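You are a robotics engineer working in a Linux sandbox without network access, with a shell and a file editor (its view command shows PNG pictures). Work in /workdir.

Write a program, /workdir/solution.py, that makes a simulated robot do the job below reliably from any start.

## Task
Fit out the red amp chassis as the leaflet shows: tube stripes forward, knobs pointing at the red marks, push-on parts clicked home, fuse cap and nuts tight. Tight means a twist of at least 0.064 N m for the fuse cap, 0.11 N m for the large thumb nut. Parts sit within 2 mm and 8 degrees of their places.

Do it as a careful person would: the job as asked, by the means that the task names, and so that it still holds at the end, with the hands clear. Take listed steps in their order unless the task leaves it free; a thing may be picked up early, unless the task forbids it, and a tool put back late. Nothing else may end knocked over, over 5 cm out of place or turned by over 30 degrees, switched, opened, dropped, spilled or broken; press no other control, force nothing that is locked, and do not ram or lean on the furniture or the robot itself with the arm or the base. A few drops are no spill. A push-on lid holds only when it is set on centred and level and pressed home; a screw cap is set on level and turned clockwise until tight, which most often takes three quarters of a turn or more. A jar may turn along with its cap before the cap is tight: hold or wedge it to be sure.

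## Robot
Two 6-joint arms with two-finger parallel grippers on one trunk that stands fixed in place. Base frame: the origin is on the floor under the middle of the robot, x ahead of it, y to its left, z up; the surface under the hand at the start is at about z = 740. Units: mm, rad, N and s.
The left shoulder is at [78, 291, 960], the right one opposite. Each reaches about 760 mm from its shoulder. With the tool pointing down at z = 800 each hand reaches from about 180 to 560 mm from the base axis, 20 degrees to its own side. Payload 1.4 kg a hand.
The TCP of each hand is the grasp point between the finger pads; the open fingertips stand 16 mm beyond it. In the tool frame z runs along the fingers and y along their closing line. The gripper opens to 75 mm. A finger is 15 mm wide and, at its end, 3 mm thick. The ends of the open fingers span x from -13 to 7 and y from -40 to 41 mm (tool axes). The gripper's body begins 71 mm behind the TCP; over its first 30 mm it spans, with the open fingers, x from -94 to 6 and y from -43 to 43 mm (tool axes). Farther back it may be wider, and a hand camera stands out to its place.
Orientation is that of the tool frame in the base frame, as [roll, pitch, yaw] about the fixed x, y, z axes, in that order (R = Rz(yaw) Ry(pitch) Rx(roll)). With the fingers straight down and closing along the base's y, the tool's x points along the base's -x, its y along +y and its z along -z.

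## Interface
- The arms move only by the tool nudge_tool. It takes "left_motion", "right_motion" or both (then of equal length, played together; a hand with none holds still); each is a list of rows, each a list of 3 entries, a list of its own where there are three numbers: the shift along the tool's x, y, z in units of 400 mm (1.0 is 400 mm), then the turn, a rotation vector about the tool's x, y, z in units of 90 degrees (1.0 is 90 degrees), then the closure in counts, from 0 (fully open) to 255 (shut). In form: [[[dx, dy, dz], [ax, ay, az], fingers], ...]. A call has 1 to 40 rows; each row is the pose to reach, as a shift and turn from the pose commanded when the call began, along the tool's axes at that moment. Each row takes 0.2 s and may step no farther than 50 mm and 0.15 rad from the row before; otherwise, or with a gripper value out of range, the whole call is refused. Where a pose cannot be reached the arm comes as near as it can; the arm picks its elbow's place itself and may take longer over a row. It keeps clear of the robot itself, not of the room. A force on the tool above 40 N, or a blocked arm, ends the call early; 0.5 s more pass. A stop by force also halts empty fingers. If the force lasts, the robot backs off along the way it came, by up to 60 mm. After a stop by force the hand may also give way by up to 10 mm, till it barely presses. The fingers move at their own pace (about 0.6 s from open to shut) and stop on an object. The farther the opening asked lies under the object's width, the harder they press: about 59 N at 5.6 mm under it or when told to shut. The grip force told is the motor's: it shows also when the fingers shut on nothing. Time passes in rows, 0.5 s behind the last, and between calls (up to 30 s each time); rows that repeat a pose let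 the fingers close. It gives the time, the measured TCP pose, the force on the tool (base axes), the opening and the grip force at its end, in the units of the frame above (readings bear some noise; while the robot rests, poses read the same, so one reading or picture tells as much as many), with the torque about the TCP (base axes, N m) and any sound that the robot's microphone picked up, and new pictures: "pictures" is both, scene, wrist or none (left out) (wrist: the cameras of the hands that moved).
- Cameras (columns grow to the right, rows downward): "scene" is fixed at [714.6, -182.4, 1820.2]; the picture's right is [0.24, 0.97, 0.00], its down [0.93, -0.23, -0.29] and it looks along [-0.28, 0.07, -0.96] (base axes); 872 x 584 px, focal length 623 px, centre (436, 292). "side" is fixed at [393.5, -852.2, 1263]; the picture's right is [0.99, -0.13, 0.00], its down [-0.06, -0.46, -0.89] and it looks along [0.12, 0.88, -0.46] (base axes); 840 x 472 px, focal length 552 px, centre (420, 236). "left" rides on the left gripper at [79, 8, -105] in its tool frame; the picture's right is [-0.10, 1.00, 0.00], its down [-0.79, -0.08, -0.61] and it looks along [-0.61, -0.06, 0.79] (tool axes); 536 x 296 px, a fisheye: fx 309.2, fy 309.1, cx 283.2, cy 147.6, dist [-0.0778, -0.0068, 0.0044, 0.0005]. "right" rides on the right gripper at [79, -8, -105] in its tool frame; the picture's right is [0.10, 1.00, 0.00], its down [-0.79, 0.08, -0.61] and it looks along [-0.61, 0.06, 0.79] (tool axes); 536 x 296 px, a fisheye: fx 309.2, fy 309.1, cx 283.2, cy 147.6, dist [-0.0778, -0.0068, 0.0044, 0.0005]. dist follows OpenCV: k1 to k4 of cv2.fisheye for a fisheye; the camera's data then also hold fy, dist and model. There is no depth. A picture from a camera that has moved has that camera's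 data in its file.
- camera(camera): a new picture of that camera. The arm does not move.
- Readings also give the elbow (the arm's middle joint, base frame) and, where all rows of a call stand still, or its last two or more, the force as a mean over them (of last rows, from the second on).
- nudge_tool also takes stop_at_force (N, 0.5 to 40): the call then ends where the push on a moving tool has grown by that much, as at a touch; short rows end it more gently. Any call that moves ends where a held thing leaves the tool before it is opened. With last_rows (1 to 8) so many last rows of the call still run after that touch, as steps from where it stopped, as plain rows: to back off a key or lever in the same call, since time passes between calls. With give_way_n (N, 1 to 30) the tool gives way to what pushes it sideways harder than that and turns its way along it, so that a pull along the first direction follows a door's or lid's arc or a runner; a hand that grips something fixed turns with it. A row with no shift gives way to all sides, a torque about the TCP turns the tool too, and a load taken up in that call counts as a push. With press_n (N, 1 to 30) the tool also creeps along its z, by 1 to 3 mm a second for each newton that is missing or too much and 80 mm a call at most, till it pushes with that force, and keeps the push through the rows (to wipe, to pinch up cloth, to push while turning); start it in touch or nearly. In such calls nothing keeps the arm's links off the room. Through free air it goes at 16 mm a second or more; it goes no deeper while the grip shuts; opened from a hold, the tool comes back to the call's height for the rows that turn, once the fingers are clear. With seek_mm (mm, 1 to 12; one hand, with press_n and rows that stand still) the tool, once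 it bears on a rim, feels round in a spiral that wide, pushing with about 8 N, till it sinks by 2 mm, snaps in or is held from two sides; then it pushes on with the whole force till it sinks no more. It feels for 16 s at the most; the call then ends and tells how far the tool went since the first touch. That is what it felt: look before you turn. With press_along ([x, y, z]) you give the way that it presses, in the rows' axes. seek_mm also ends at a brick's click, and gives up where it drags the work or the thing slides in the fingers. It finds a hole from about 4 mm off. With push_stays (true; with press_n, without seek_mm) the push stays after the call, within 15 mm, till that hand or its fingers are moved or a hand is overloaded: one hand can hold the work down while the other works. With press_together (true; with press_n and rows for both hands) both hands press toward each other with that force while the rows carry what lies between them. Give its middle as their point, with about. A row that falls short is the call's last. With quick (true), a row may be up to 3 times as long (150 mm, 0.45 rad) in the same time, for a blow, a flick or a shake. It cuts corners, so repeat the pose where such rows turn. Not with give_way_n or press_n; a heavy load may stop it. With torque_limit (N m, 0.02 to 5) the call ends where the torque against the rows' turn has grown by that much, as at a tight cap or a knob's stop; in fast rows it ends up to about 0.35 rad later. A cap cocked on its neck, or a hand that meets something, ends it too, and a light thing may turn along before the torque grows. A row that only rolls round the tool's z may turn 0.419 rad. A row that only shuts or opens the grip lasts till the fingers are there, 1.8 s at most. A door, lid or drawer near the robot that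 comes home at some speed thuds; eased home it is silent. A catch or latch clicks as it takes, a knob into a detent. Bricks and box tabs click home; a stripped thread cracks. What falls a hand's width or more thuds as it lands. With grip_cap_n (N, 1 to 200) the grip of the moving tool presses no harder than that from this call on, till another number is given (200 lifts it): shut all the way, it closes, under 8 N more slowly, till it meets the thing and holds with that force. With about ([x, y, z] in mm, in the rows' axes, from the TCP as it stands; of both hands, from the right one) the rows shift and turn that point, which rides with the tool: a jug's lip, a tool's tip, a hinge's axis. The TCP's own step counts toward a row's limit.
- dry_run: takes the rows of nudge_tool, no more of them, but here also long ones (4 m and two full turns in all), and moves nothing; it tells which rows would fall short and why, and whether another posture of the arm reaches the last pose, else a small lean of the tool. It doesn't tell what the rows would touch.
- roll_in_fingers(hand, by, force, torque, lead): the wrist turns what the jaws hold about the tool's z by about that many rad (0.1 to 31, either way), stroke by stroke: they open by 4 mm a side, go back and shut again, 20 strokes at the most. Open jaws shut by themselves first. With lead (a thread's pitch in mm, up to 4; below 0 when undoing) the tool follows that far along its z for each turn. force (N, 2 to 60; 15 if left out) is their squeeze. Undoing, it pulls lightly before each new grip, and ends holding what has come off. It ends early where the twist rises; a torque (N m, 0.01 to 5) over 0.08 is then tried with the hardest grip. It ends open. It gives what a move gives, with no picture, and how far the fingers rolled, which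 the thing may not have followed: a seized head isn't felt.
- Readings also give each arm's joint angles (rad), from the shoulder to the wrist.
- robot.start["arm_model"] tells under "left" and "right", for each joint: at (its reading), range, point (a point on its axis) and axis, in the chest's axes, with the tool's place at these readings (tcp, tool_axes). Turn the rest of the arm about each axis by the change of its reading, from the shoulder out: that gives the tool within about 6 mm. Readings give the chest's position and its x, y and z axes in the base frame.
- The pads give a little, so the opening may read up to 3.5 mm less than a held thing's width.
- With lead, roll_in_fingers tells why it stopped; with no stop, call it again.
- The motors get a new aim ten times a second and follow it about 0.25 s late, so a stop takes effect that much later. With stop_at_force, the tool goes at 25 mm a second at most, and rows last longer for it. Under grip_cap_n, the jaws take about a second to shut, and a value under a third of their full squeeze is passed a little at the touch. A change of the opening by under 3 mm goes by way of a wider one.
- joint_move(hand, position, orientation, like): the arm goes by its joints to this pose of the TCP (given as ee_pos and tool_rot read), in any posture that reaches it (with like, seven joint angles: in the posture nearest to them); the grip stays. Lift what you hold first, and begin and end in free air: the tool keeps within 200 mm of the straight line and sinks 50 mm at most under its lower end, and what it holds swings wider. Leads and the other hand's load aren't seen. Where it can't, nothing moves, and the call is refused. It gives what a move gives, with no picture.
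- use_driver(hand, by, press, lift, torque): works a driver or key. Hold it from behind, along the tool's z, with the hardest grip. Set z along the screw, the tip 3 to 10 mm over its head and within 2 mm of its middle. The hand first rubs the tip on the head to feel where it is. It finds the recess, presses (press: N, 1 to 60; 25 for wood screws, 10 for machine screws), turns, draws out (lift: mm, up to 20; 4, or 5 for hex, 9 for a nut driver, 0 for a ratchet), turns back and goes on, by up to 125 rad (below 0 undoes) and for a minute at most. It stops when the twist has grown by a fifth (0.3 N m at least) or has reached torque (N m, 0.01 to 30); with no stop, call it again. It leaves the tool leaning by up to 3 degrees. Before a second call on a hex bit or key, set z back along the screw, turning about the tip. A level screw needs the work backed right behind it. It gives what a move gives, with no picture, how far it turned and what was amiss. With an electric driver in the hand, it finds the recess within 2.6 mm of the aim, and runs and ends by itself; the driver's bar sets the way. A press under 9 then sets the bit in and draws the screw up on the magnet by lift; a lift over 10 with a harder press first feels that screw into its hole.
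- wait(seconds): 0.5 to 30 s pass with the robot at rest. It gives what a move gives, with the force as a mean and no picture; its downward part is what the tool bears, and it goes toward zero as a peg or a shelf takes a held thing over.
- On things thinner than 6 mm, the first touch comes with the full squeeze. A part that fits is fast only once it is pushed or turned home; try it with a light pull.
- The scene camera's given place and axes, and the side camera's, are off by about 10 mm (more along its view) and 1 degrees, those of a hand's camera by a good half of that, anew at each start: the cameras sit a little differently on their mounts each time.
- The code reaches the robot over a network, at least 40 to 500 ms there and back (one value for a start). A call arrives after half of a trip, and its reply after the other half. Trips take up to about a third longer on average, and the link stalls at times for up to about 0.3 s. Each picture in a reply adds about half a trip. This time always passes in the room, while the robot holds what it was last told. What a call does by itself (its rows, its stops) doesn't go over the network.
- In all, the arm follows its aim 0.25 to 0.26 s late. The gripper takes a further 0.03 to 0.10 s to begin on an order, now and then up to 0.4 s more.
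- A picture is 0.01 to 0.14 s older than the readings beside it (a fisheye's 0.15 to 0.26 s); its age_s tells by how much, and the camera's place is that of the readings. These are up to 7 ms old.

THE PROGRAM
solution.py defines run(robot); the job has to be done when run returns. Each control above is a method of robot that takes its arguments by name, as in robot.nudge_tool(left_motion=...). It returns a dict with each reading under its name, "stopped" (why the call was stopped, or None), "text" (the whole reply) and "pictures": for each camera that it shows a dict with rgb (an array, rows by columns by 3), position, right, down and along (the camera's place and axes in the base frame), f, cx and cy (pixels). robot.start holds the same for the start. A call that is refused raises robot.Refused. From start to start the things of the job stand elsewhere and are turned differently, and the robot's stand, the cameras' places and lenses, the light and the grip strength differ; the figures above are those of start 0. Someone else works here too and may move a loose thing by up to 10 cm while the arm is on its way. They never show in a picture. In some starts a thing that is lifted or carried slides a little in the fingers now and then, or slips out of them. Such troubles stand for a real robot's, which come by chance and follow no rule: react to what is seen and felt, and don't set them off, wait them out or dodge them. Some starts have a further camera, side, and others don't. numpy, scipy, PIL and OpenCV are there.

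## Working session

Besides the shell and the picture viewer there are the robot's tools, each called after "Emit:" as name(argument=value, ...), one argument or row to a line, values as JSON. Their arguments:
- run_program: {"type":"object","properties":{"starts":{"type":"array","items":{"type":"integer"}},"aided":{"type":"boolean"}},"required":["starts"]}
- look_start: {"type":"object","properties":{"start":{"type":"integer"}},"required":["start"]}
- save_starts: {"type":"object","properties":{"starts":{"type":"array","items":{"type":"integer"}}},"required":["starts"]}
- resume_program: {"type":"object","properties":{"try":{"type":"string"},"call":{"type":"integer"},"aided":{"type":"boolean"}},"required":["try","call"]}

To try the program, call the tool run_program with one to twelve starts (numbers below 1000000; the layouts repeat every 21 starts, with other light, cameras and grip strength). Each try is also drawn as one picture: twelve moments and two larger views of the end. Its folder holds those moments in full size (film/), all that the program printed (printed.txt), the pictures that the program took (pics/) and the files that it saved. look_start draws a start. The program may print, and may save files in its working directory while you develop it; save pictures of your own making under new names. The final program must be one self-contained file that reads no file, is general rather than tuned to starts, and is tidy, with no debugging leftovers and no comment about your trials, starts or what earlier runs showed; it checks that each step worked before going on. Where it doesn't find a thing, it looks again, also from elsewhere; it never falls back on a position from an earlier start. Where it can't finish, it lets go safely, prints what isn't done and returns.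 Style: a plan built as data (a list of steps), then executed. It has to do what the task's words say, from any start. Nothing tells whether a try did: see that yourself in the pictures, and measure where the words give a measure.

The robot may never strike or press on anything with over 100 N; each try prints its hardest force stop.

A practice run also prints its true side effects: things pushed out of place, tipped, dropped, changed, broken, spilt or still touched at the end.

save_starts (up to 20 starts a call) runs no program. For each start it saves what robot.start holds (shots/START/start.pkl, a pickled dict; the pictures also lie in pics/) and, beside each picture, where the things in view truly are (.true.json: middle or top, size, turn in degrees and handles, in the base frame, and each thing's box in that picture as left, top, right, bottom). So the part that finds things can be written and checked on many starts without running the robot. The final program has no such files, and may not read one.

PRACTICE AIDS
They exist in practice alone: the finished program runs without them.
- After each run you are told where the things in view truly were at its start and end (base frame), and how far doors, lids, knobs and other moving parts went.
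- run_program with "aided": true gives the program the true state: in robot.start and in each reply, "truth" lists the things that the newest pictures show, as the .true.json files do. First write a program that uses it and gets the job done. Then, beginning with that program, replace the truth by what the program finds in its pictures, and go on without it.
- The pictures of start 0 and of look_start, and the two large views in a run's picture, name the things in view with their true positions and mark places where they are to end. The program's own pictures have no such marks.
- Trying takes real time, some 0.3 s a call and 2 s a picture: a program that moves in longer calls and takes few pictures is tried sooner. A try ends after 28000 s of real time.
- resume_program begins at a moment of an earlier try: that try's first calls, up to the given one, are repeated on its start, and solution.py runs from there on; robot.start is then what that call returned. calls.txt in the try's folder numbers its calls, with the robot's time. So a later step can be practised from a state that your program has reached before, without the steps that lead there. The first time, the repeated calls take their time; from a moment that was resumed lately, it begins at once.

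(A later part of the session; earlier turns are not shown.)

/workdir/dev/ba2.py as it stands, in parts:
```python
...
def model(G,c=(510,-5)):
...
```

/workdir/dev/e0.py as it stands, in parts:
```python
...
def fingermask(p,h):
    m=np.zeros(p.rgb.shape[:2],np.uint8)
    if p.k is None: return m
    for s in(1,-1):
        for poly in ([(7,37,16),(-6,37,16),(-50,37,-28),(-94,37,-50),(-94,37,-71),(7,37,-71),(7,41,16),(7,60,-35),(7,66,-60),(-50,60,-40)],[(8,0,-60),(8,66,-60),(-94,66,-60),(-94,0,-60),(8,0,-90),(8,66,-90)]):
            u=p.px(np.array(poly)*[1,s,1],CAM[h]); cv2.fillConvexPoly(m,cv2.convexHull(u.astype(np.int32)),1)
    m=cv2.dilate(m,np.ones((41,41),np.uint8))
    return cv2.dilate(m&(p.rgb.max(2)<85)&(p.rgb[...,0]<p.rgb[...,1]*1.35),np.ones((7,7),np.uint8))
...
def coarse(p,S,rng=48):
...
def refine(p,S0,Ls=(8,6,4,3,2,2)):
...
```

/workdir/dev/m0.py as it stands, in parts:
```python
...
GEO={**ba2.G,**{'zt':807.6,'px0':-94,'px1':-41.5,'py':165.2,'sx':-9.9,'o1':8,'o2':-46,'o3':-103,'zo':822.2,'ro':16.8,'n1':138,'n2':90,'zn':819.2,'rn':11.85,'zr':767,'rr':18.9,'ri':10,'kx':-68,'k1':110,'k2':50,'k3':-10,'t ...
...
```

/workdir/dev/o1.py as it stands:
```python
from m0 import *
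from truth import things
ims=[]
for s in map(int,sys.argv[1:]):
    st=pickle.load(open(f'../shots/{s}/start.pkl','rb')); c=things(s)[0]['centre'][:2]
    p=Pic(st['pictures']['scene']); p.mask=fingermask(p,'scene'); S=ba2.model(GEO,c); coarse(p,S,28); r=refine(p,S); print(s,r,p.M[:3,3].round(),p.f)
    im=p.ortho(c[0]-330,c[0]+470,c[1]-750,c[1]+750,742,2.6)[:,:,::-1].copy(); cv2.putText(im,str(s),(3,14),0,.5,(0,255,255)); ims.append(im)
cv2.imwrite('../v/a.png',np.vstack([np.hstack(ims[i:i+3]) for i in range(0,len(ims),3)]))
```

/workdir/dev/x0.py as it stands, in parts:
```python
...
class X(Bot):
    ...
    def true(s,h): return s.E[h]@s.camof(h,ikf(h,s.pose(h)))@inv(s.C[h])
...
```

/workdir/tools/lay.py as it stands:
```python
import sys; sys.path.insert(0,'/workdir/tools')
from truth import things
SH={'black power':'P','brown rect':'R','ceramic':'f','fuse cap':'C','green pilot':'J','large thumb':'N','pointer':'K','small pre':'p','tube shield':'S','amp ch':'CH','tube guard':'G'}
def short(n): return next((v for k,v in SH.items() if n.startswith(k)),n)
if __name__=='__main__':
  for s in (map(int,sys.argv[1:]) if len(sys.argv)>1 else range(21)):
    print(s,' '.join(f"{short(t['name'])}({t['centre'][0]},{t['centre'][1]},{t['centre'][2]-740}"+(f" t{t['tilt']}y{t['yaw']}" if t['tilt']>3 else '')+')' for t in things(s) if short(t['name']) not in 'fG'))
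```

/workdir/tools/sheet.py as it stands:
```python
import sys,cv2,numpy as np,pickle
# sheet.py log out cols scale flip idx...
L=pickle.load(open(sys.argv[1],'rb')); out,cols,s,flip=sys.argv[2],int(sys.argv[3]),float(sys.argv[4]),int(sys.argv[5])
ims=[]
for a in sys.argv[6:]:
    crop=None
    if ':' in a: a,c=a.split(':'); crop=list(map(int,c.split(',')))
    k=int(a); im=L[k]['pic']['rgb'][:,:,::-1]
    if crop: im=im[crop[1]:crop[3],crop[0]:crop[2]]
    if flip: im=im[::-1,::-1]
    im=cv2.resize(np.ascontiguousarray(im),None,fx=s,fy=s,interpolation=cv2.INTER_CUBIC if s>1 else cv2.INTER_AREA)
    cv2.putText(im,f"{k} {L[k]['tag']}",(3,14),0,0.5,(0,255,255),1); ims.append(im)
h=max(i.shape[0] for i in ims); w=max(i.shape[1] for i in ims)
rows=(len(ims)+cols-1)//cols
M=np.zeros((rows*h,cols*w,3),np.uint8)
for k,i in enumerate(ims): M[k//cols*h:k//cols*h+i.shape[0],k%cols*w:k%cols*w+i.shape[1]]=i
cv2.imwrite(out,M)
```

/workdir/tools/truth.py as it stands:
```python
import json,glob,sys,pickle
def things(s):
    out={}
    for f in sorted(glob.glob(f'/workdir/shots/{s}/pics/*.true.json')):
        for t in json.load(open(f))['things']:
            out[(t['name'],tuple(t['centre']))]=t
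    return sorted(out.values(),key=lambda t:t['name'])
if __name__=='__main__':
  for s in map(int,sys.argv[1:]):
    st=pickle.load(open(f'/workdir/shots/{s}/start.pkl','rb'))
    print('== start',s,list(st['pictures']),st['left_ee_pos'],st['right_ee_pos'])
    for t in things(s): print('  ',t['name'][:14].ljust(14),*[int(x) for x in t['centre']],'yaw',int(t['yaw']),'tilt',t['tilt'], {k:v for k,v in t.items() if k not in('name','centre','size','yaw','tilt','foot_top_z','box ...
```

View /workdir/v/a.png

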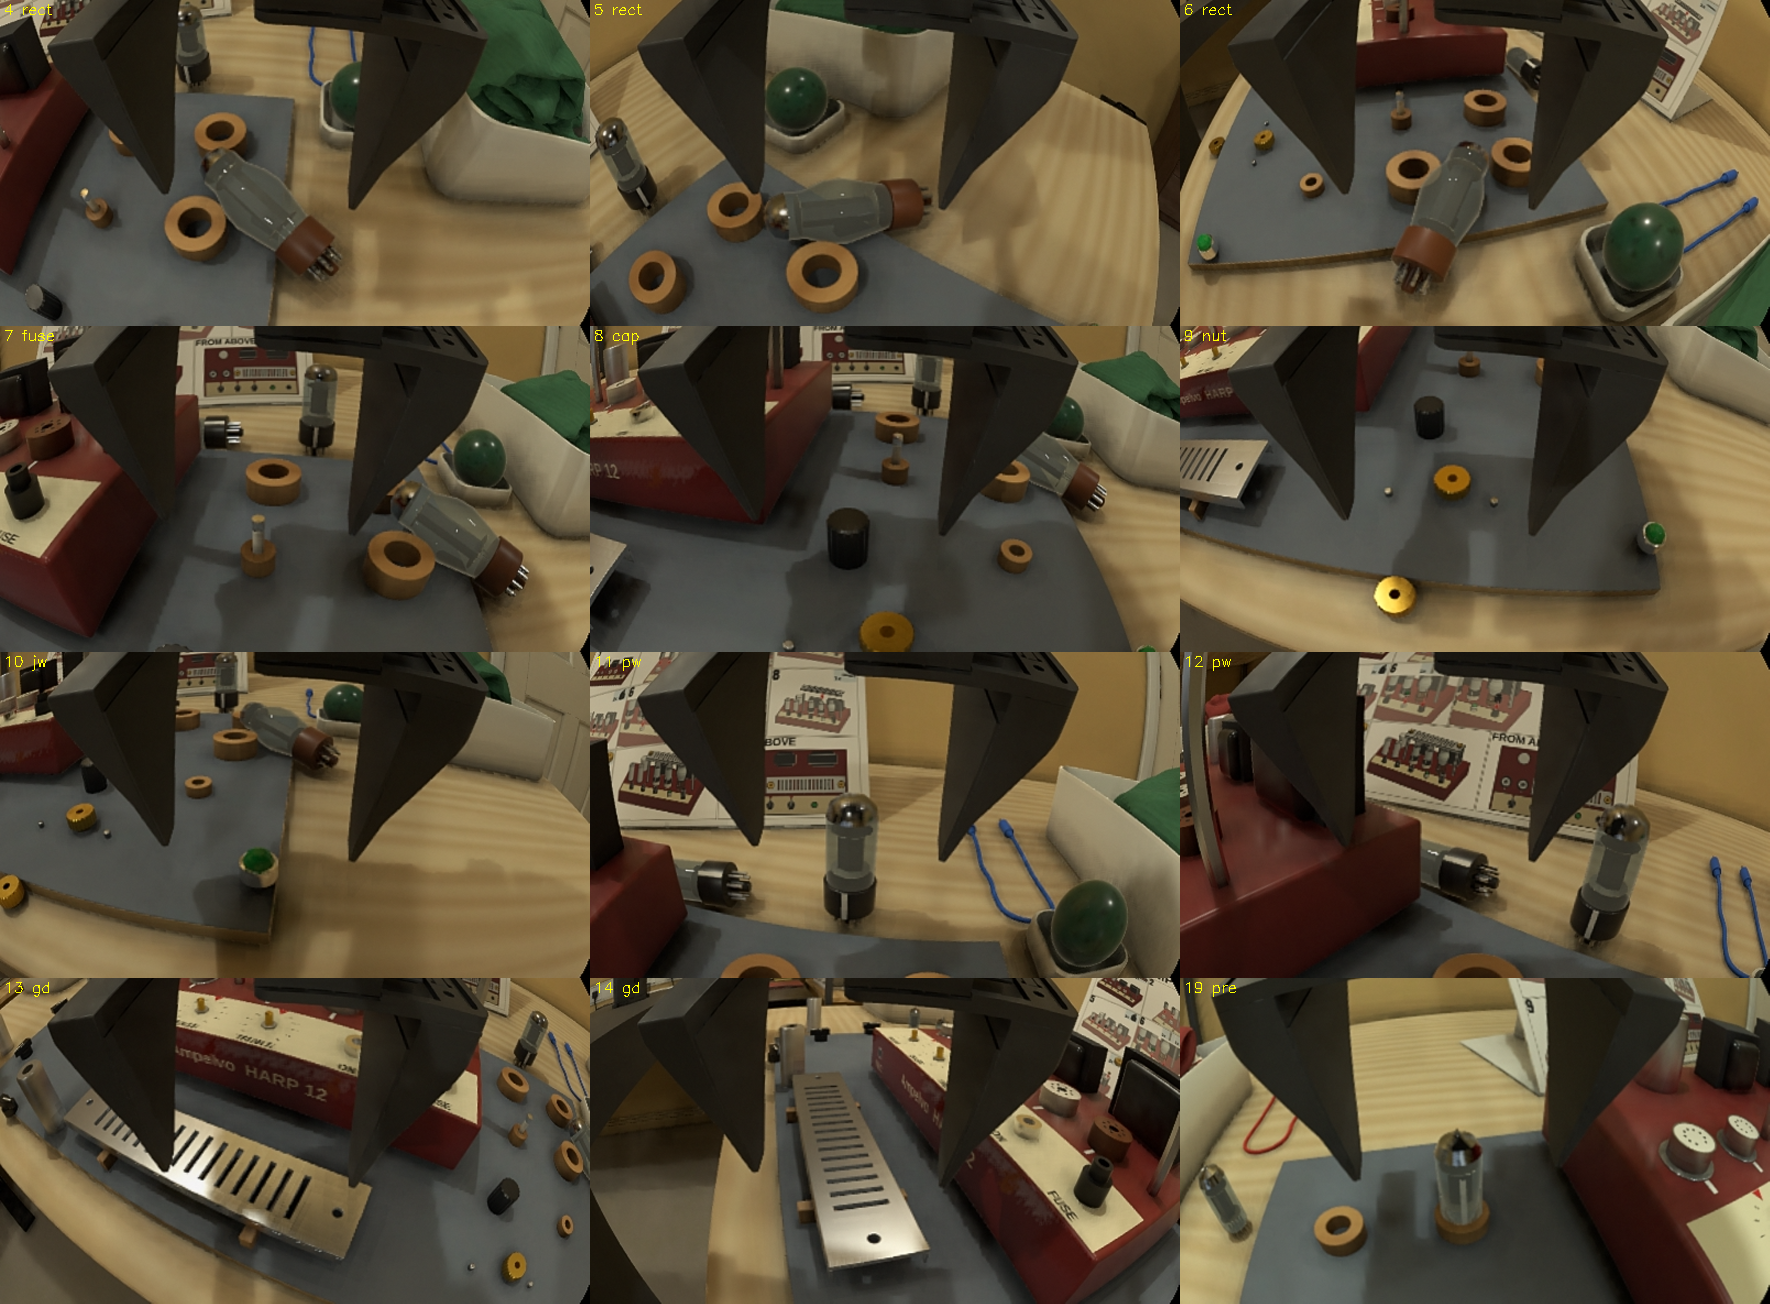

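```bash
cd /workdir/dev; rm ../v/a.png; sed -i '1i import sys' o1.py; python3 o1.py 0 1 2 3 7 9 12 13 14 18 19 21
```

```text
0 (519, 491, 0.30117529328315584) [ 703. -182. 1809.] 623.2
1 (519, 256, 0.3011897881736919) [ 194. -345. 1829.] 555.7
2 (519, 482, 0.2809473253550777) [ 846.  -11. 1804.] 685.4
3 (519, 313, 0.2586349647734327) [  86. -119. 1860.] 655.9
7 (519, 456, 0.2214722471097803) [ 184. -174. 1818.] 613.9
9 (519, 487, 0.23837872389364861) [ 603. -201. 1892.] 580.4
12 (519, 488, 0.23773767108373955) [ 697.  -41. 1861.] 662.1
13 (519, 368, 0.26384812640685024) [ 240.   19. 1881.] 770.6
14 (519, 478, 0.29130728976668446) [ 696.   68. 1888.] 745.2
18 (519, 455, 0.30331271369547186) [ 608. -192. 1916.] 736.4
19 (519, 455, 0.2724828649169833) [ 360. -209. 1858.] 582.6
21 (519, 487, 0.3180961980485784) [ 756.   93. 1823.] 781.8
```

View /workdir/v/a.png

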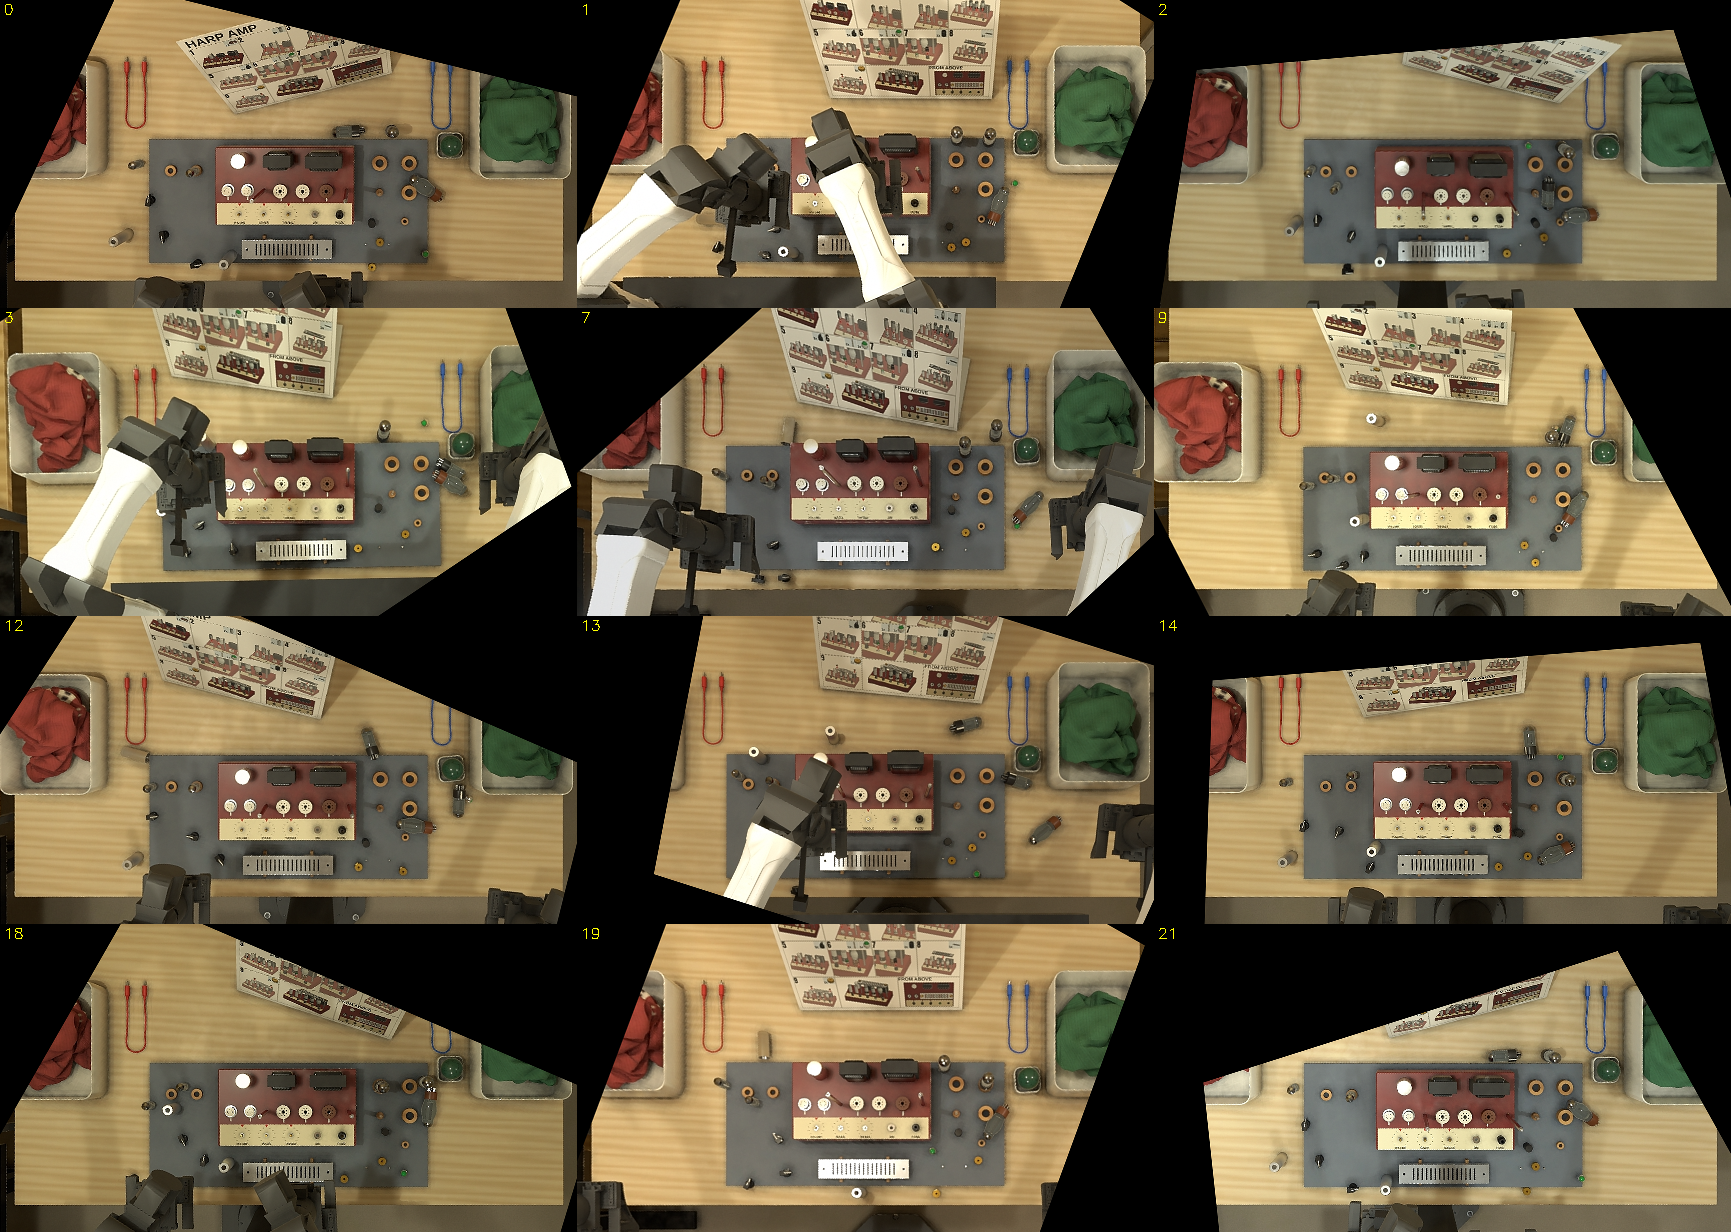

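```bash
cd /workdir/dev; rm -f ../v/a.png; cat > o2.py <<'E'
import sys
from m0 import *
from truth import things
B=dict(ch=(-95,95,-170,170,749,807.5),t1=(36,90,-147,-53,807,872),t2=(40,86,-38,32,807,858),can=(48,84,82,118,807,855),binR=(15,290,-700,-470,740,850),binL=(15,290,490,720,740,850),dish=(60,135,-455,-380,740,800),table=(-258,500,-700,700,738,740),guard=(-191,-143,-114,114,761,772))
W=dict(beam=(0,155,-415,415,860,893))
def wire(im,p,b,o,s,col):
    x0,x1,y0,y1,z0,z1=b; V=np.array([(x,y,z) for x in(x0,x1) for y in(y0,y1) for z in(z0,z1)])+o
    for i in range(8):
        for k in(1,2,4):
            if i&k: continue
            P=V[i]+np.linspace(0,1,20)[:,None]*(V[i|k]-V[i]); P=P[(P-p.M[:3,3])@p.M[:3,2]>30]
            if len(P)>1: cv2.polylines(im,[((p.px(P)+.5)*s-.5).astype(np.int32)],False,col,1,cv2.LINE_AA)
ims=[]
for s,n in((0,'side'),(1,'scene'),(3,'scene'),(4,'side')):
    st=pickle.load(open(f'../shots/{s}/start.pkl','rb')); c=things(s)[0]['centre'][:2]
    if n not in st['pictures']: n='scene'
    p=Pic(st['pictures'][n]); p.mask=fingermask(p,n); S=ba2.model(GEO,c); coarse(p,S,28); r=refine(p,S); im=p.rgb[:,:,::-1].copy()
    for k,b in B.items(): wire(im,p,b,np.r_[c,0],1,(0,255,0))
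    for k,b in W.items(): wire(im,p,b,np.zeros(3),1,(0,255,255))
    o=np.zeros((584,872,3),np.uint8); o[:im.shape[0],:im.shape[1]]=im[:584,:872]; ims.append(o)
cv2.imwrite('../v/a.png',np.vstack([np.hstack(ims[i:i+2]) for i in range(0,len(ims),2)]))
E
python3 o2.py
```

```text
(no output)
```

View /workdir/v/a.png

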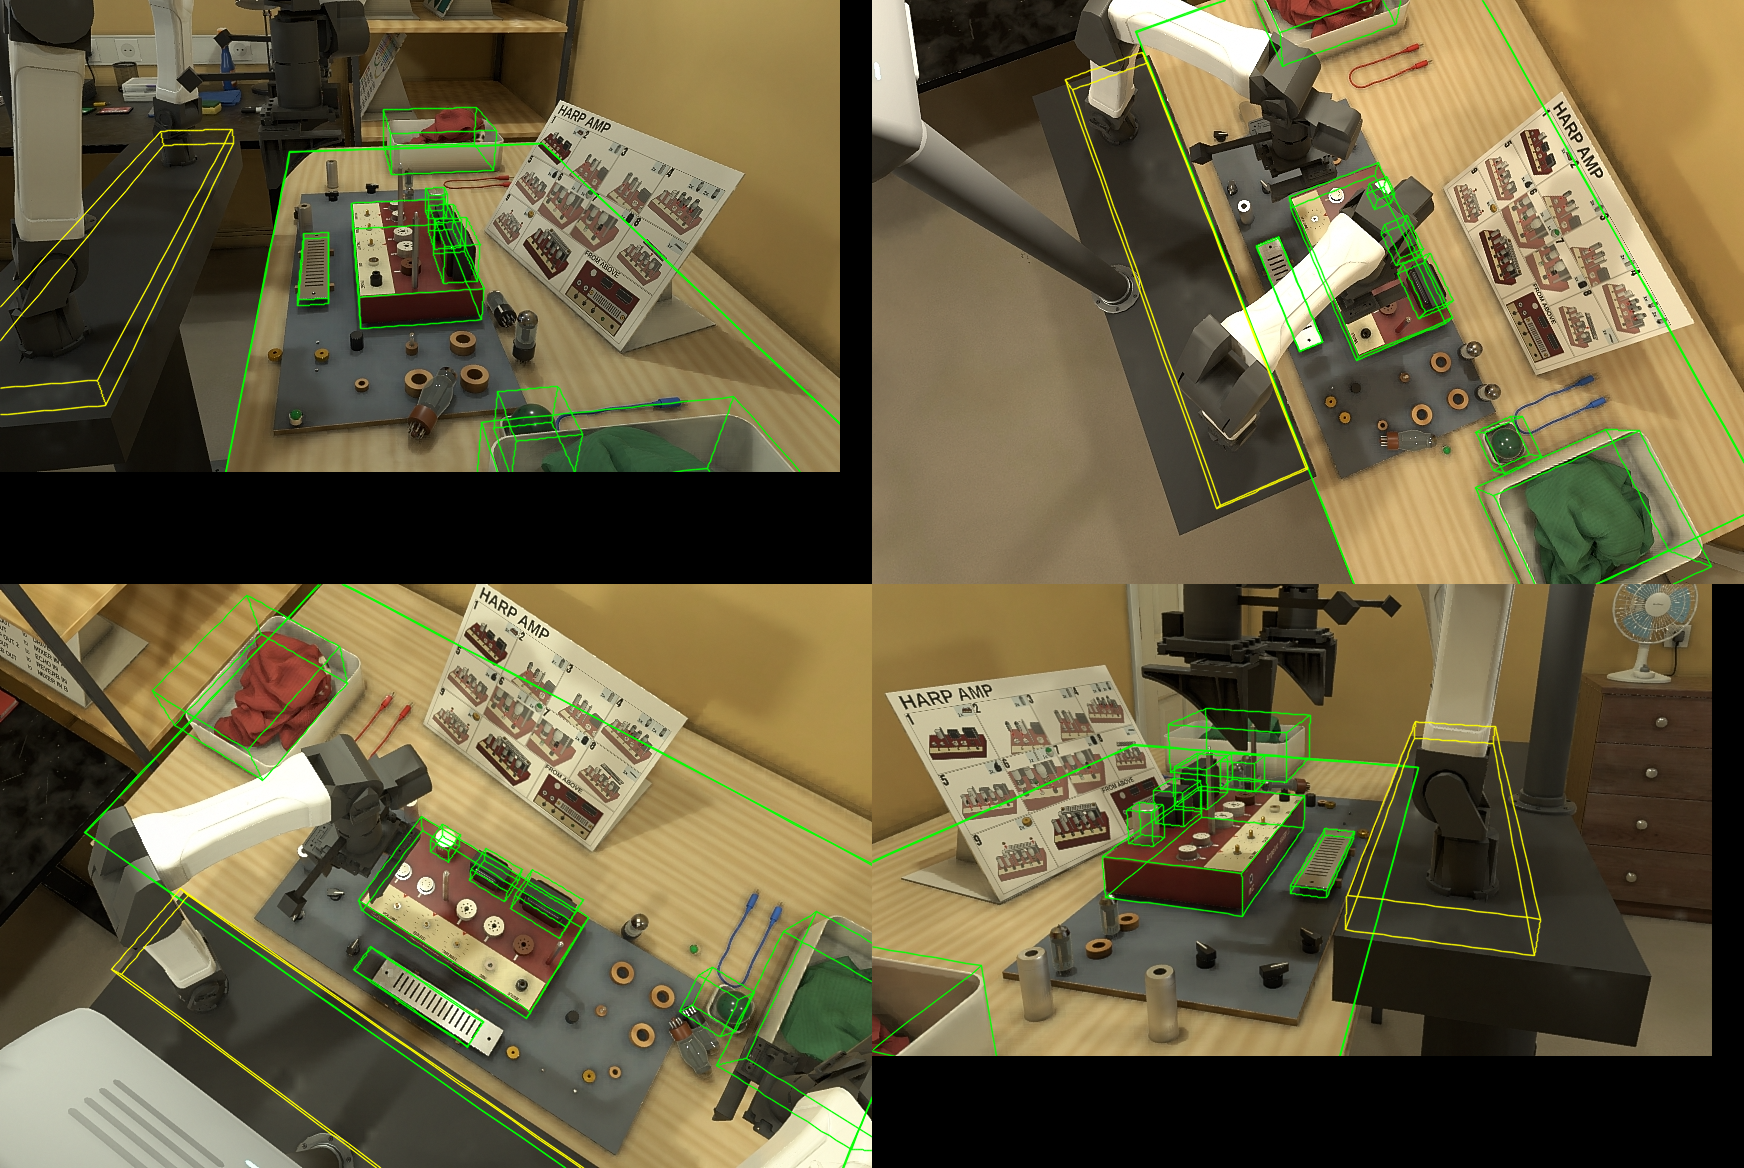

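```bash
cd /workdir/dev; cat > o3.py <<'E'
from m0 import *
from truth import things
def P(s,n):
    st=pickle.load(open(f'../shots/{s}/start.pkl','rb')); c=things(s)[0]['centre'][:2]
    p=Pic(st['pictures'][n]); p.mask=fingermask(p,n); S=ba2.model(GEO,c); coarse(p,S,28); refine(p,S); return p
def tri(*a):
    A=np.zeros((3,3)); b=np.zeros(3)
    for p,u in a: d=p.ray(u); N=np.eye(3)-np.outer(d,d); A+=N; b+=N@p.M[:3,3]
    return np.linalg.solve(A,b)
a,b,c=P(4,'side'),P(1,'scene'),P(0,'side')
print(tri((a,(461,348)),(b,(281,47)),(c,(243,140))), tri((a,(778,391)),(b,(161,97))), tri((b,(442,480)),(c,(134,420))))
for z in(840,850,860,870,880,893): print(z,a.hit((461,348),z),a.hit((461,413),z-60),b.hit((307,535),z))
E
python3 o3.py; cd ..; python3 tools/sheet.py runs/004_start0/log.pkl v/a.png 2 1.5 1 27 28 30 31;  python3 tools/sheet.py runs/004_start0/log.pkl v/b.png 4 4 1 24:270,70,380,170 25:230,70,340,170 26:230,60,340,160 23:90,70,200,170 10:250,50,360,150 9:240,100,350,200 8:250,50,360,150 7:250,50,360,150 11:240,50,350,190 20:240,50,350,190 19:230,40,340,180 7:20,30,130,170
```

```text
[170.71 435.46 864.76] [-78.29 428.33 863.57] [ 170.29 -432.61  850.04]
840 [170.36 386.1  840.  ] [165.37 399.69 780.  ] [ -83.58 -433.92  840.  ]
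850 [167.39 403.97 850.  ] [163.04 414.13 790.  ] [ -80.77 -433.02  850.  ]
860 [164.41 421.84 860.  ] [160.71 428.58 800.  ] [ -77.96 -432.12  860.  ]
870 [161.43 439.72 870.  ] [158.38 443.03 810.  ] [ -75.16 -431.22  870.  ]
880 [158.46 457.59 880.  ] [156.05 457.48 820.  ] [ -72.35 -430.32  880.  ]
893 [154.58 480.83 893.  ] [153.02 476.26 833.  ] [ -68.71 -429.15  893.  ]
```

View /workdir/v/a.png

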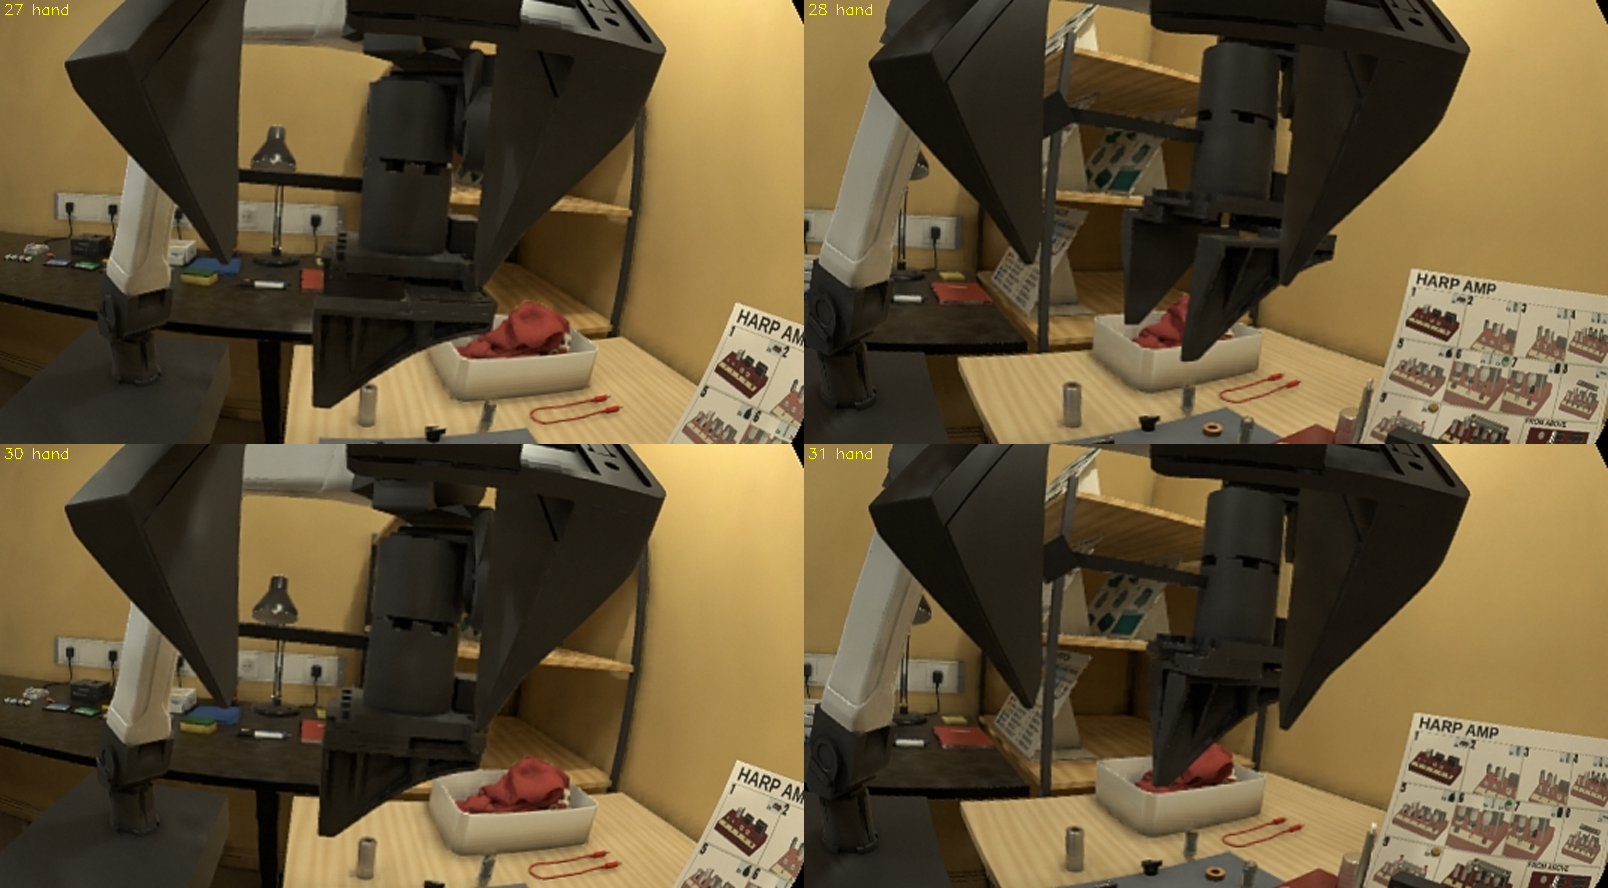

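View /workdir/v/b.png

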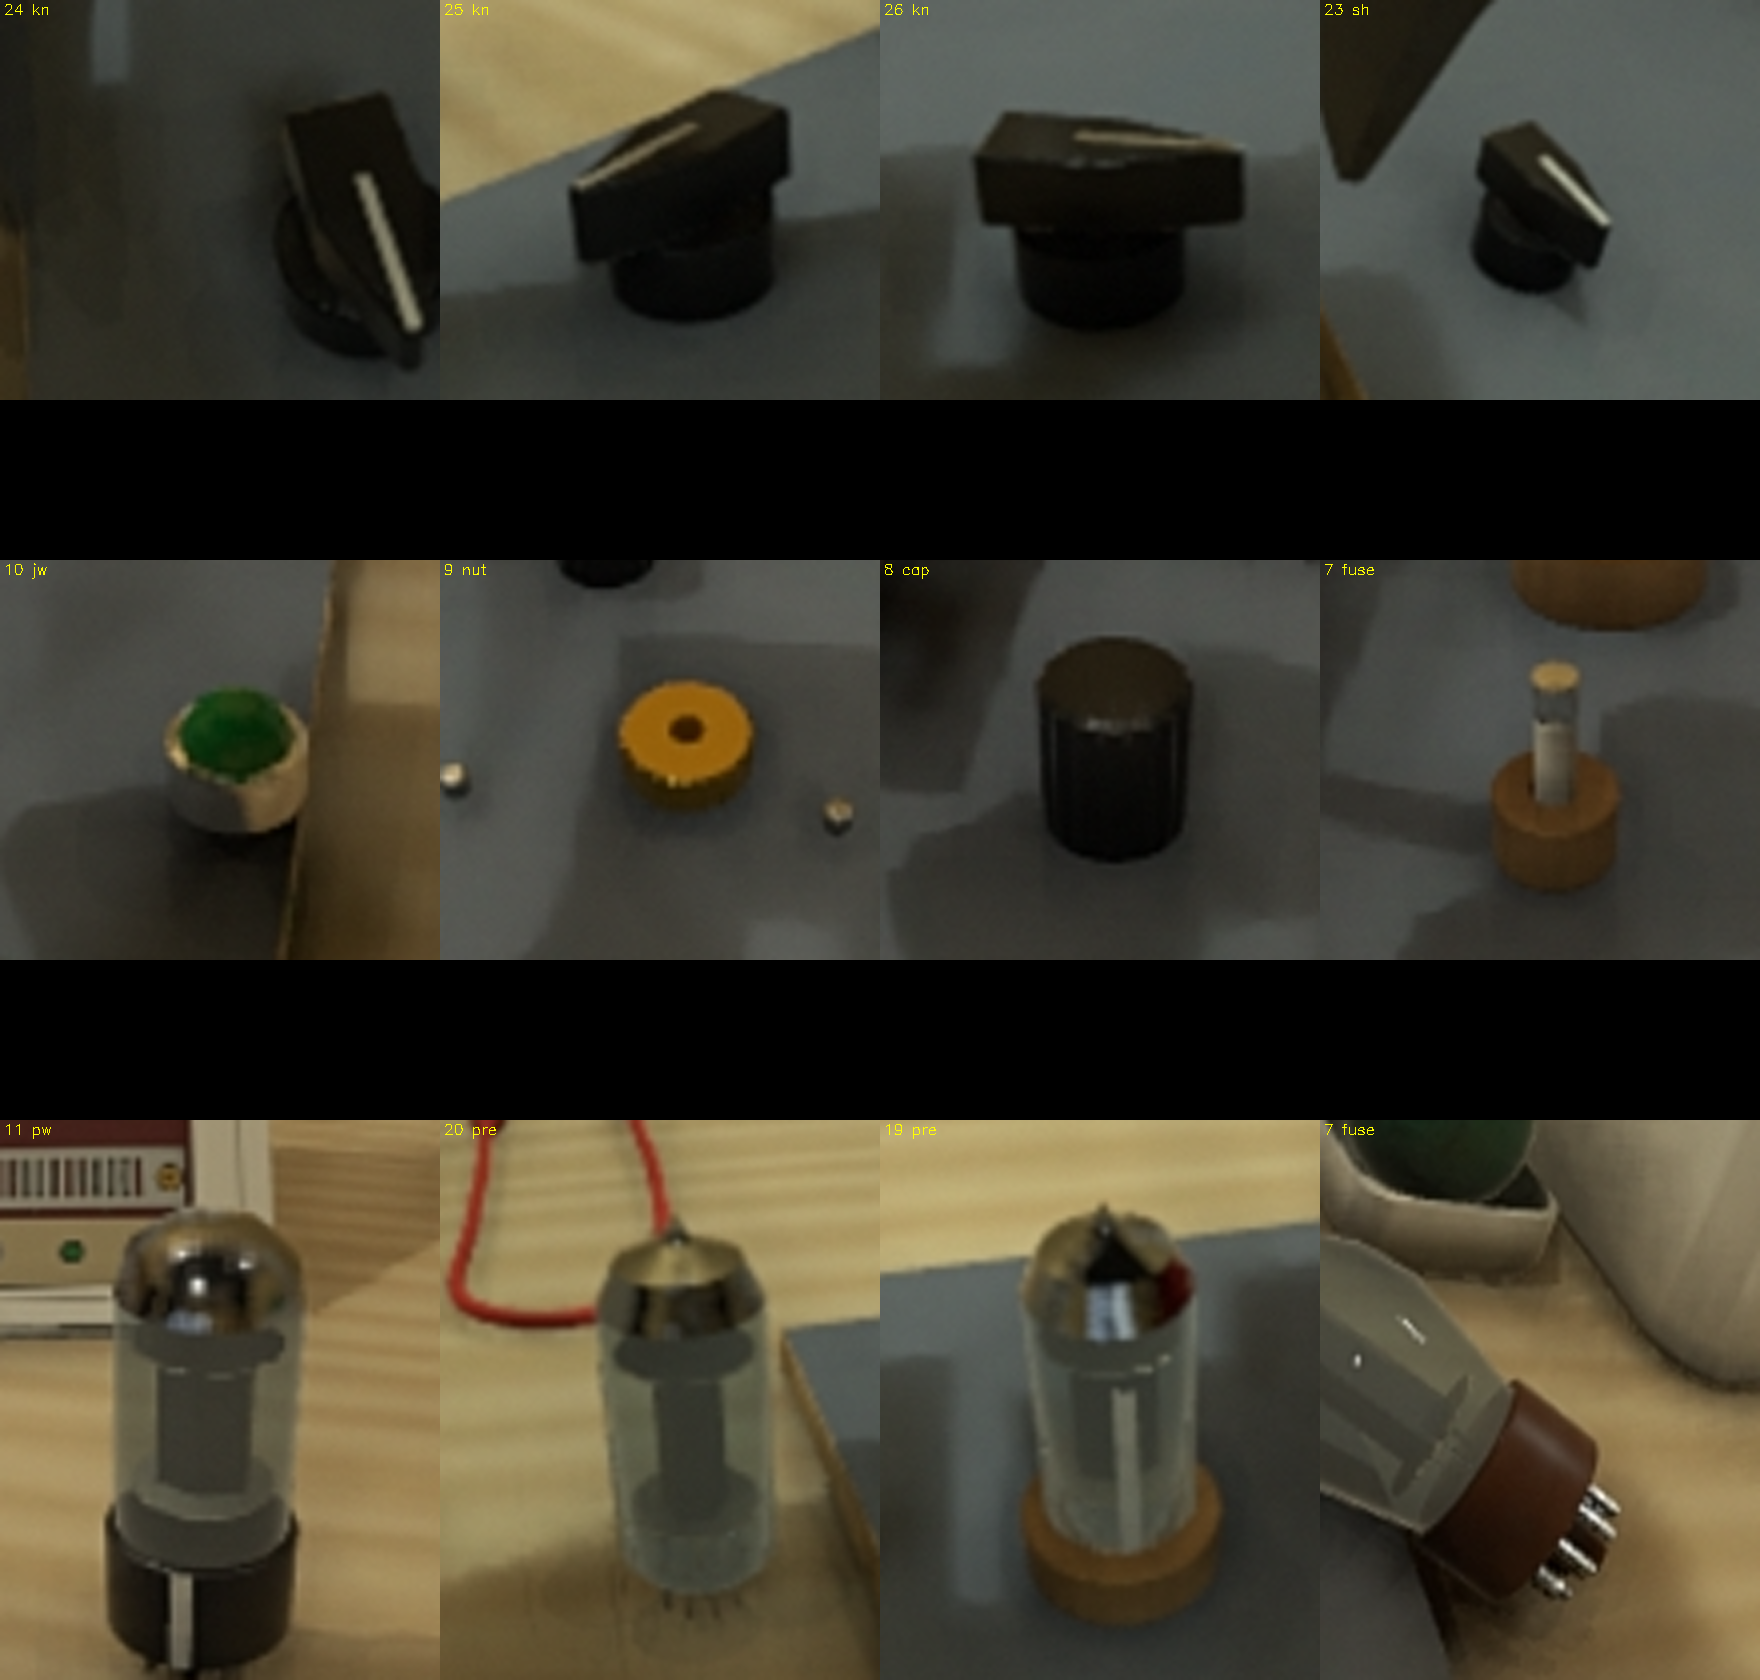

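```bash
mkdir -p /workdir/src; cd /workdir
cat > src/p1_geometry.py <<'E'
"""Fit out the amp chassis as its leaflet shows.

The world frame is that of the grey board (x away from the robot, y to its left, z as in the
base frame). Every part has its origin under its middle, z along its axis and, when it is
fitted, the axes of the chassis. Units are mm, rad and N.
"""
import re
from dataclasses import dataclass, field

import cv2
import numpy as np
from scipy.optimize import least_squares
from scipy.spatial.transform import Rotation

DEG = np.pi / 180
X, Y, Z = 0, 1, 2


class Trouble(Exception):
    """A step did not work and may be tried again."""


class Slipped(Trouble):
    """The held part has left the fingers."""


# ---------------------------------------------------------------- poses and kinematics

def turn(axis, angle):
    """Rotation(s) about a coordinate axis, as 4 x 4 matrices."""
    angle = np.asarray(angle, float)
    i, j = (axis + 1) % 3, (axis + 2) % 3
    pose = np.zeros(angle.shape + (4, 4))
    pose[..., axis, axis] = pose[..., 3, 3] = 1
    pose[..., i, i] = pose[..., j, j] = np.cos(angle)
    pose[..., j, i] = np.sin(angle)
    pose[..., i, j] = -pose[..., j, i]
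    return pose


def shift(x=0, y=0, z=0):
    """Translation(s), as 4 x 4 matrices."""
    x, y, z = np.broadcast_arrays(x, y, z)
    pose = np.zeros(x.shape + (4, 4)) + np.eye(4)
    pose[..., 0, 3], pose[..., 1, 3], pose[..., 2, 3] = x, y, z
    return pose


def twist(vector):
    """The pose(s) of a rotation vector followed by a translation."""
    vector = np.asarray(vector, float)
    pose = shift(vector[..., 3], vector[..., 4], vector[..., 5])
    turns = Rotation.from_rotvec(vector[..., :3].reshape(-1, 3)).as_matrix()
    pose[..., :3, :3] = turns.reshape(vector.shape[:-1] + (3, 3))
    return pose


def untwist(pose):
    return np.concatenate([Rotation.from_matrix(pose[..., :3, :3]).as_rotvec(), pose[..., :3, 3]], -1)


def inverse(pose):
    result = np.zeros_like(pose)
    result[..., :3, :3] = np.swapaxes(pose[..., :3, :3], -1, -2)
    result[..., :3, 3:] = -result[..., :3, :3] @ pose[..., :3, 3:]
    result[..., 3, 3] = 1
    return result


def carry(pose, points):
    """Points (n x 3) moved by one pose, or by each of several."""
    return np.asarray(points, float) @ np.swapaxes(pose[..., :3, :3], -1, -2) + pose[..., None, :3, 3]


def framed(axes, place):
    """The pose with the nearest true rotation to these axes (columns)."""
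    left, _, right = np.linalg.svd(np.asarray(axes, float))
    pose = shift(*place)
    pose[:3, :3] = left @ right
    return pose


def about(pose, motion):
    """A motion given in the frame of pose, as a motion of the world."""
    return pose @ motion @ inverse(pose)


def length(vectors):
    return np.linalg.norm(vectors, axis=-1)


def unit(vectors):
    return vectors / (length(vectors)[..., None] + 1e-12)


def wrapped(angle):
    return (angle + np.pi) % (2 * np.pi) - np.pi


def heading(pose, axis=X):
    return np.arctan2(pose[..., 1, axis], pose[..., 0, axis])


def spread(turn_xyz, shift_xyz):
    """A pose covariance from deviations in degrees and in mm."""
    return np.diag(np.r_[np.broadcast_to(turn_xyz, 3) * DEG, np.broadcast_to(shift_xyz, 3)] ** 2)


SIDE = {"left": 1, "right": -1}
SHOULDER = {hand: np.array([60., 300 * side, 960]) for hand, side in SIDE.items()}
LINKS = [(Z, (0, 0, 0)), (Y, (20, 0, 0)), (Y, (0, 0, 264)), (Y, (-60, 0, 245)), (X, (0, 0, 73.8)), (Z, (0, 0, 0))]
FLANGE = np.array([44, 0, 166.6])
LOWEST = np.array([-2.5, -1.5, 0.04, -1.55, -1.55, -2.07])
HIGHEST = np.array([2.5, 2.05, 3.0, 1.55, 1.55, 2.07])
STRAIGHT_ELBOW = np.arctan2(60, 245)
STIFFNESS = np.array([80, 80, 80, 10, 10, 10]) * 1000.
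DOWN = np.diag([-1., 1, -1, 1])


def joint_frames(q):
    frames, pose = [], np.eye(4)
    for k, (axis, place) in enumerate(LINKS):
        pose = pose @ shift(*place) @ turn(axis, q[..., k])
        frames.append(pose)
    return frames


def forward(q):
    """The tool's pose(s) from the shoulder."""
    return joint_frames(np.asarray(q, float))[-1] @ shift(*FLANGE)


def backward(pose):
    """The joint angles for tool pose(s) from the shoulder; out of reach, the elbow is straight."""
    wrist = pose[..., :3, 3] - pose[..., :3, :3] @ FLANGE
    swing = np.arctan2(wrist[..., 1], wrist[..., 0])
    axes = turn(Z, -swing) @ pose
    pitch = np.arctan2(axes[..., 0, 2], axes[..., 2, 2]) % (2 * np.pi)
    out = np.hypot(wrist[..., 0], wrist[..., 1]) - 20 - 73.8 * np.sin(pitch)
    up = wrist[..., 2] - 73.8 * np.cos(pitch)
    forearm = np.hypot(245, 60)
    bend = np.arccos(np.clip((out ** 2 + up ** 2 - 264 ** 2 - forearm ** 2) / (2 * 264 * forearm), -1, 1))
    lean = np.arctan2(out, up) - np.arctan2(forearm * np.sin(bend), 264 + forearm * np.cos(bend))
    elbow = bend + STRAIGHT_ELBOW
    return np.stack([swing, lean, elbow, pitch - lean - elbow, np.arcsin(np.clip(-axes[..., 1, 2], -1, 1)),
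                     np.arctan2(axes[..., 1, 0], axes[..., 1, 1])], -1)


def leeway(q):
    """How far the joints are from their limits and the elbow from being straight."""
    return np.minimum(np.minimum(q - LOWEST, HIGHEST - q).min(-1), (q[..., 2] - STRAIGHT_ELBOW - .1) / 3)


def joint_torques(q, point, force):
    """The joint torques that press with a force at a point, both from the shoulder."""
    return np.array([np.cross(point - frame[:3, 3], force) @ frame[:3, axis]
                     for frame, (axis, _) in zip(joint_frames(q), LINKS)])


def pointing(place, yaw, pitch):
    """The tool pose(s) at a place, with the fingers swung forward from straight down."""
    return shift(*place) @ turn(Z, yaw) @ turn(Y, -np.asarray(pitch)) @ DOWN
E
cat > tools/build.py <<'E'
"""build.py [extra.py]: concatenate src/p*.py (+ an experiment) into solution.py"""
import glob,sys
parts=[open(f).read().rstrip('\n') for f in sorted(glob.glob('/workdir/src/p*.py'))]
open('/workdir/dev/core.py','w').write('\n\n\n'.join(parts)+'\n')
parts+=[open(f).read().rstrip('\n') for f in sys.argv[1:]]
open('/workdir/solution.py','w').write('\n\n\n'.join(parts)+'\n')
E
python3 - <<'E'
import pickle,json
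st=pickle.load(open('/workdir/shots/0/start.pkl','rb'))
print({k:v for k,v in st['pictures']['left'].items() if k!='rgb'})
print([ (j['range']) for j in st['arm_model']['left']['joints']] if 'joints' in st['arm_model']['left'] else st['arm_model']['left'])
print(open('/workdir/shots/0/pics/000_scene.true.json').read()[:700])
E
grep -h "heard\|STOP" runs/007*/printed.txt runs/008*/printed.txt | cut -c1-330 | head -8
```

```text
{'position': array([ 211. ,  172.5, 1104.1]), 'right': array([ 0.098 ,  0.9952, -0.0062]), 'down': array([ 0.7862, -0.0736,  0.6135]), 'along': array([ 0.6101, -0.065 , -0.7896]), 'f': 309.2, 'cx': 283.2, 'cy': 147.6, 'fy': 309.1, 'dist': array([-0.0778, -0.0068,  0.0044,  0.0005]), 'model': 'fisheye', 'age_s': 0.195}
{'at': [0.45797, 0.12846, 0.0, 1.61321, 1.39591, 1.56539, 0.45605], 'range': [[-2.58309, 3.01942], [-1.53589, 2.05949], [0.0, 0.0], [0.03491, 3.05433], [-1.53589, 1.53589], [0.03491, 3.10669], [-2.05949, 2.05949]], 'point': [[60.0, 300.0, -40.9], [77.9, 291.1, 0.0], [77.9, 291.1, 0.0], [108.3, 276.2, 261.8], [334.0, 164.9, 279.3], [369.7, 147.4, 205.5], [334.3, 164.6, 170.0]], 'axis': [[0.0, 0.0, -1.0], [0.4421, 0.897, 0.0], [0.0, 0.0, 0.0], [0.4421, 0.897, 0.0], [0.4421, 0.897, 0.0], [0.897, -0.4421, 0.004], [-0.0012, 0.0067, 1.0]], 'slides': [False, False, False, False, False, False, False], 'tcp': [290.4, 163.8, 38.9], 'tool_axes': [[-1.0, 0.0018, -0.0012], [0.0018, 1.0, -0.0067], [0.0012, -0.0067, -1.0]]}
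{"time_s": 0.0, "things": [{"name": "amp chassis", "centre": [510.0, -5.0, 841.0], "size": [340.0, 190.0, 184.0], "yaw": -90.0, "tilt": 0, "foot_top_z": [749.0, 933.0], "box": [405, 255, 634, 414]}, {"name": "ceramic fuse", "centre": [485.0, -240.0, 765.0], "size": [6.0, 6.0, 32.0], "yaw": -90.0, "tilt": 0, "foot_top_z": [749.0, 781.0]}, {"name": "tube guard", "centre": [343.0, -5.0, 766.0], "size": [228.0, 48.0, 11.0], "yaw": -90.0, "tilt": 0, "foot_top_z": [761.0, 772.0], "box": [424, 219, 555, 274]}, {"name": "small preamp tube", "centre": [540.0, 230.0, 780.0], "size": [21.0, 21.0, 56.0], "yaw": -90.0, "tilt": 0, "foot_top_z": [752.0, 808.0], "box": [645, 309, 664, 326]}, {"name": "tube 
   press t80 [ -9.1 137.6 846.4] F [1.5, 0.3, 12.1] Tz -0.07 o 19.7 heard: snap
STOP stopped in row 5 (right hand): the force on the tool passed its limit at 40 N (the readings are from after the stop); the commanded pose is now the measured one
STOP stopped in row 1 (left hand): the force on the tool passed its limit at 40 N (the readings are from after the stop); the commanded pose is now the measured one
STOP stopped in row 1 (left hand): the force on the tool passed its limit at 40 N (the readings are from after the stop); the commanded pose is now the measured one
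STOP stopped in row 1 (left hand): the force on the tool passed its limit at 40 N (the readings are from after the stop); the commanded pose is now the measured one
STOP stopped in row 1 (left hand): the force on the tool passed its limit at 40 N (the readings are from after the stop); the commanded pose is now the measured one
STOP stopped in row 1 (left hand): the force on the tool passed its limit at 40 N (the readings are from after the stop); the commanded pose is now the measured one
STOP stopped in row 1 (left hand): the force on the tool passed its limit at 40 N (the readings are from after the stop); the commanded pose is now the measured one
```

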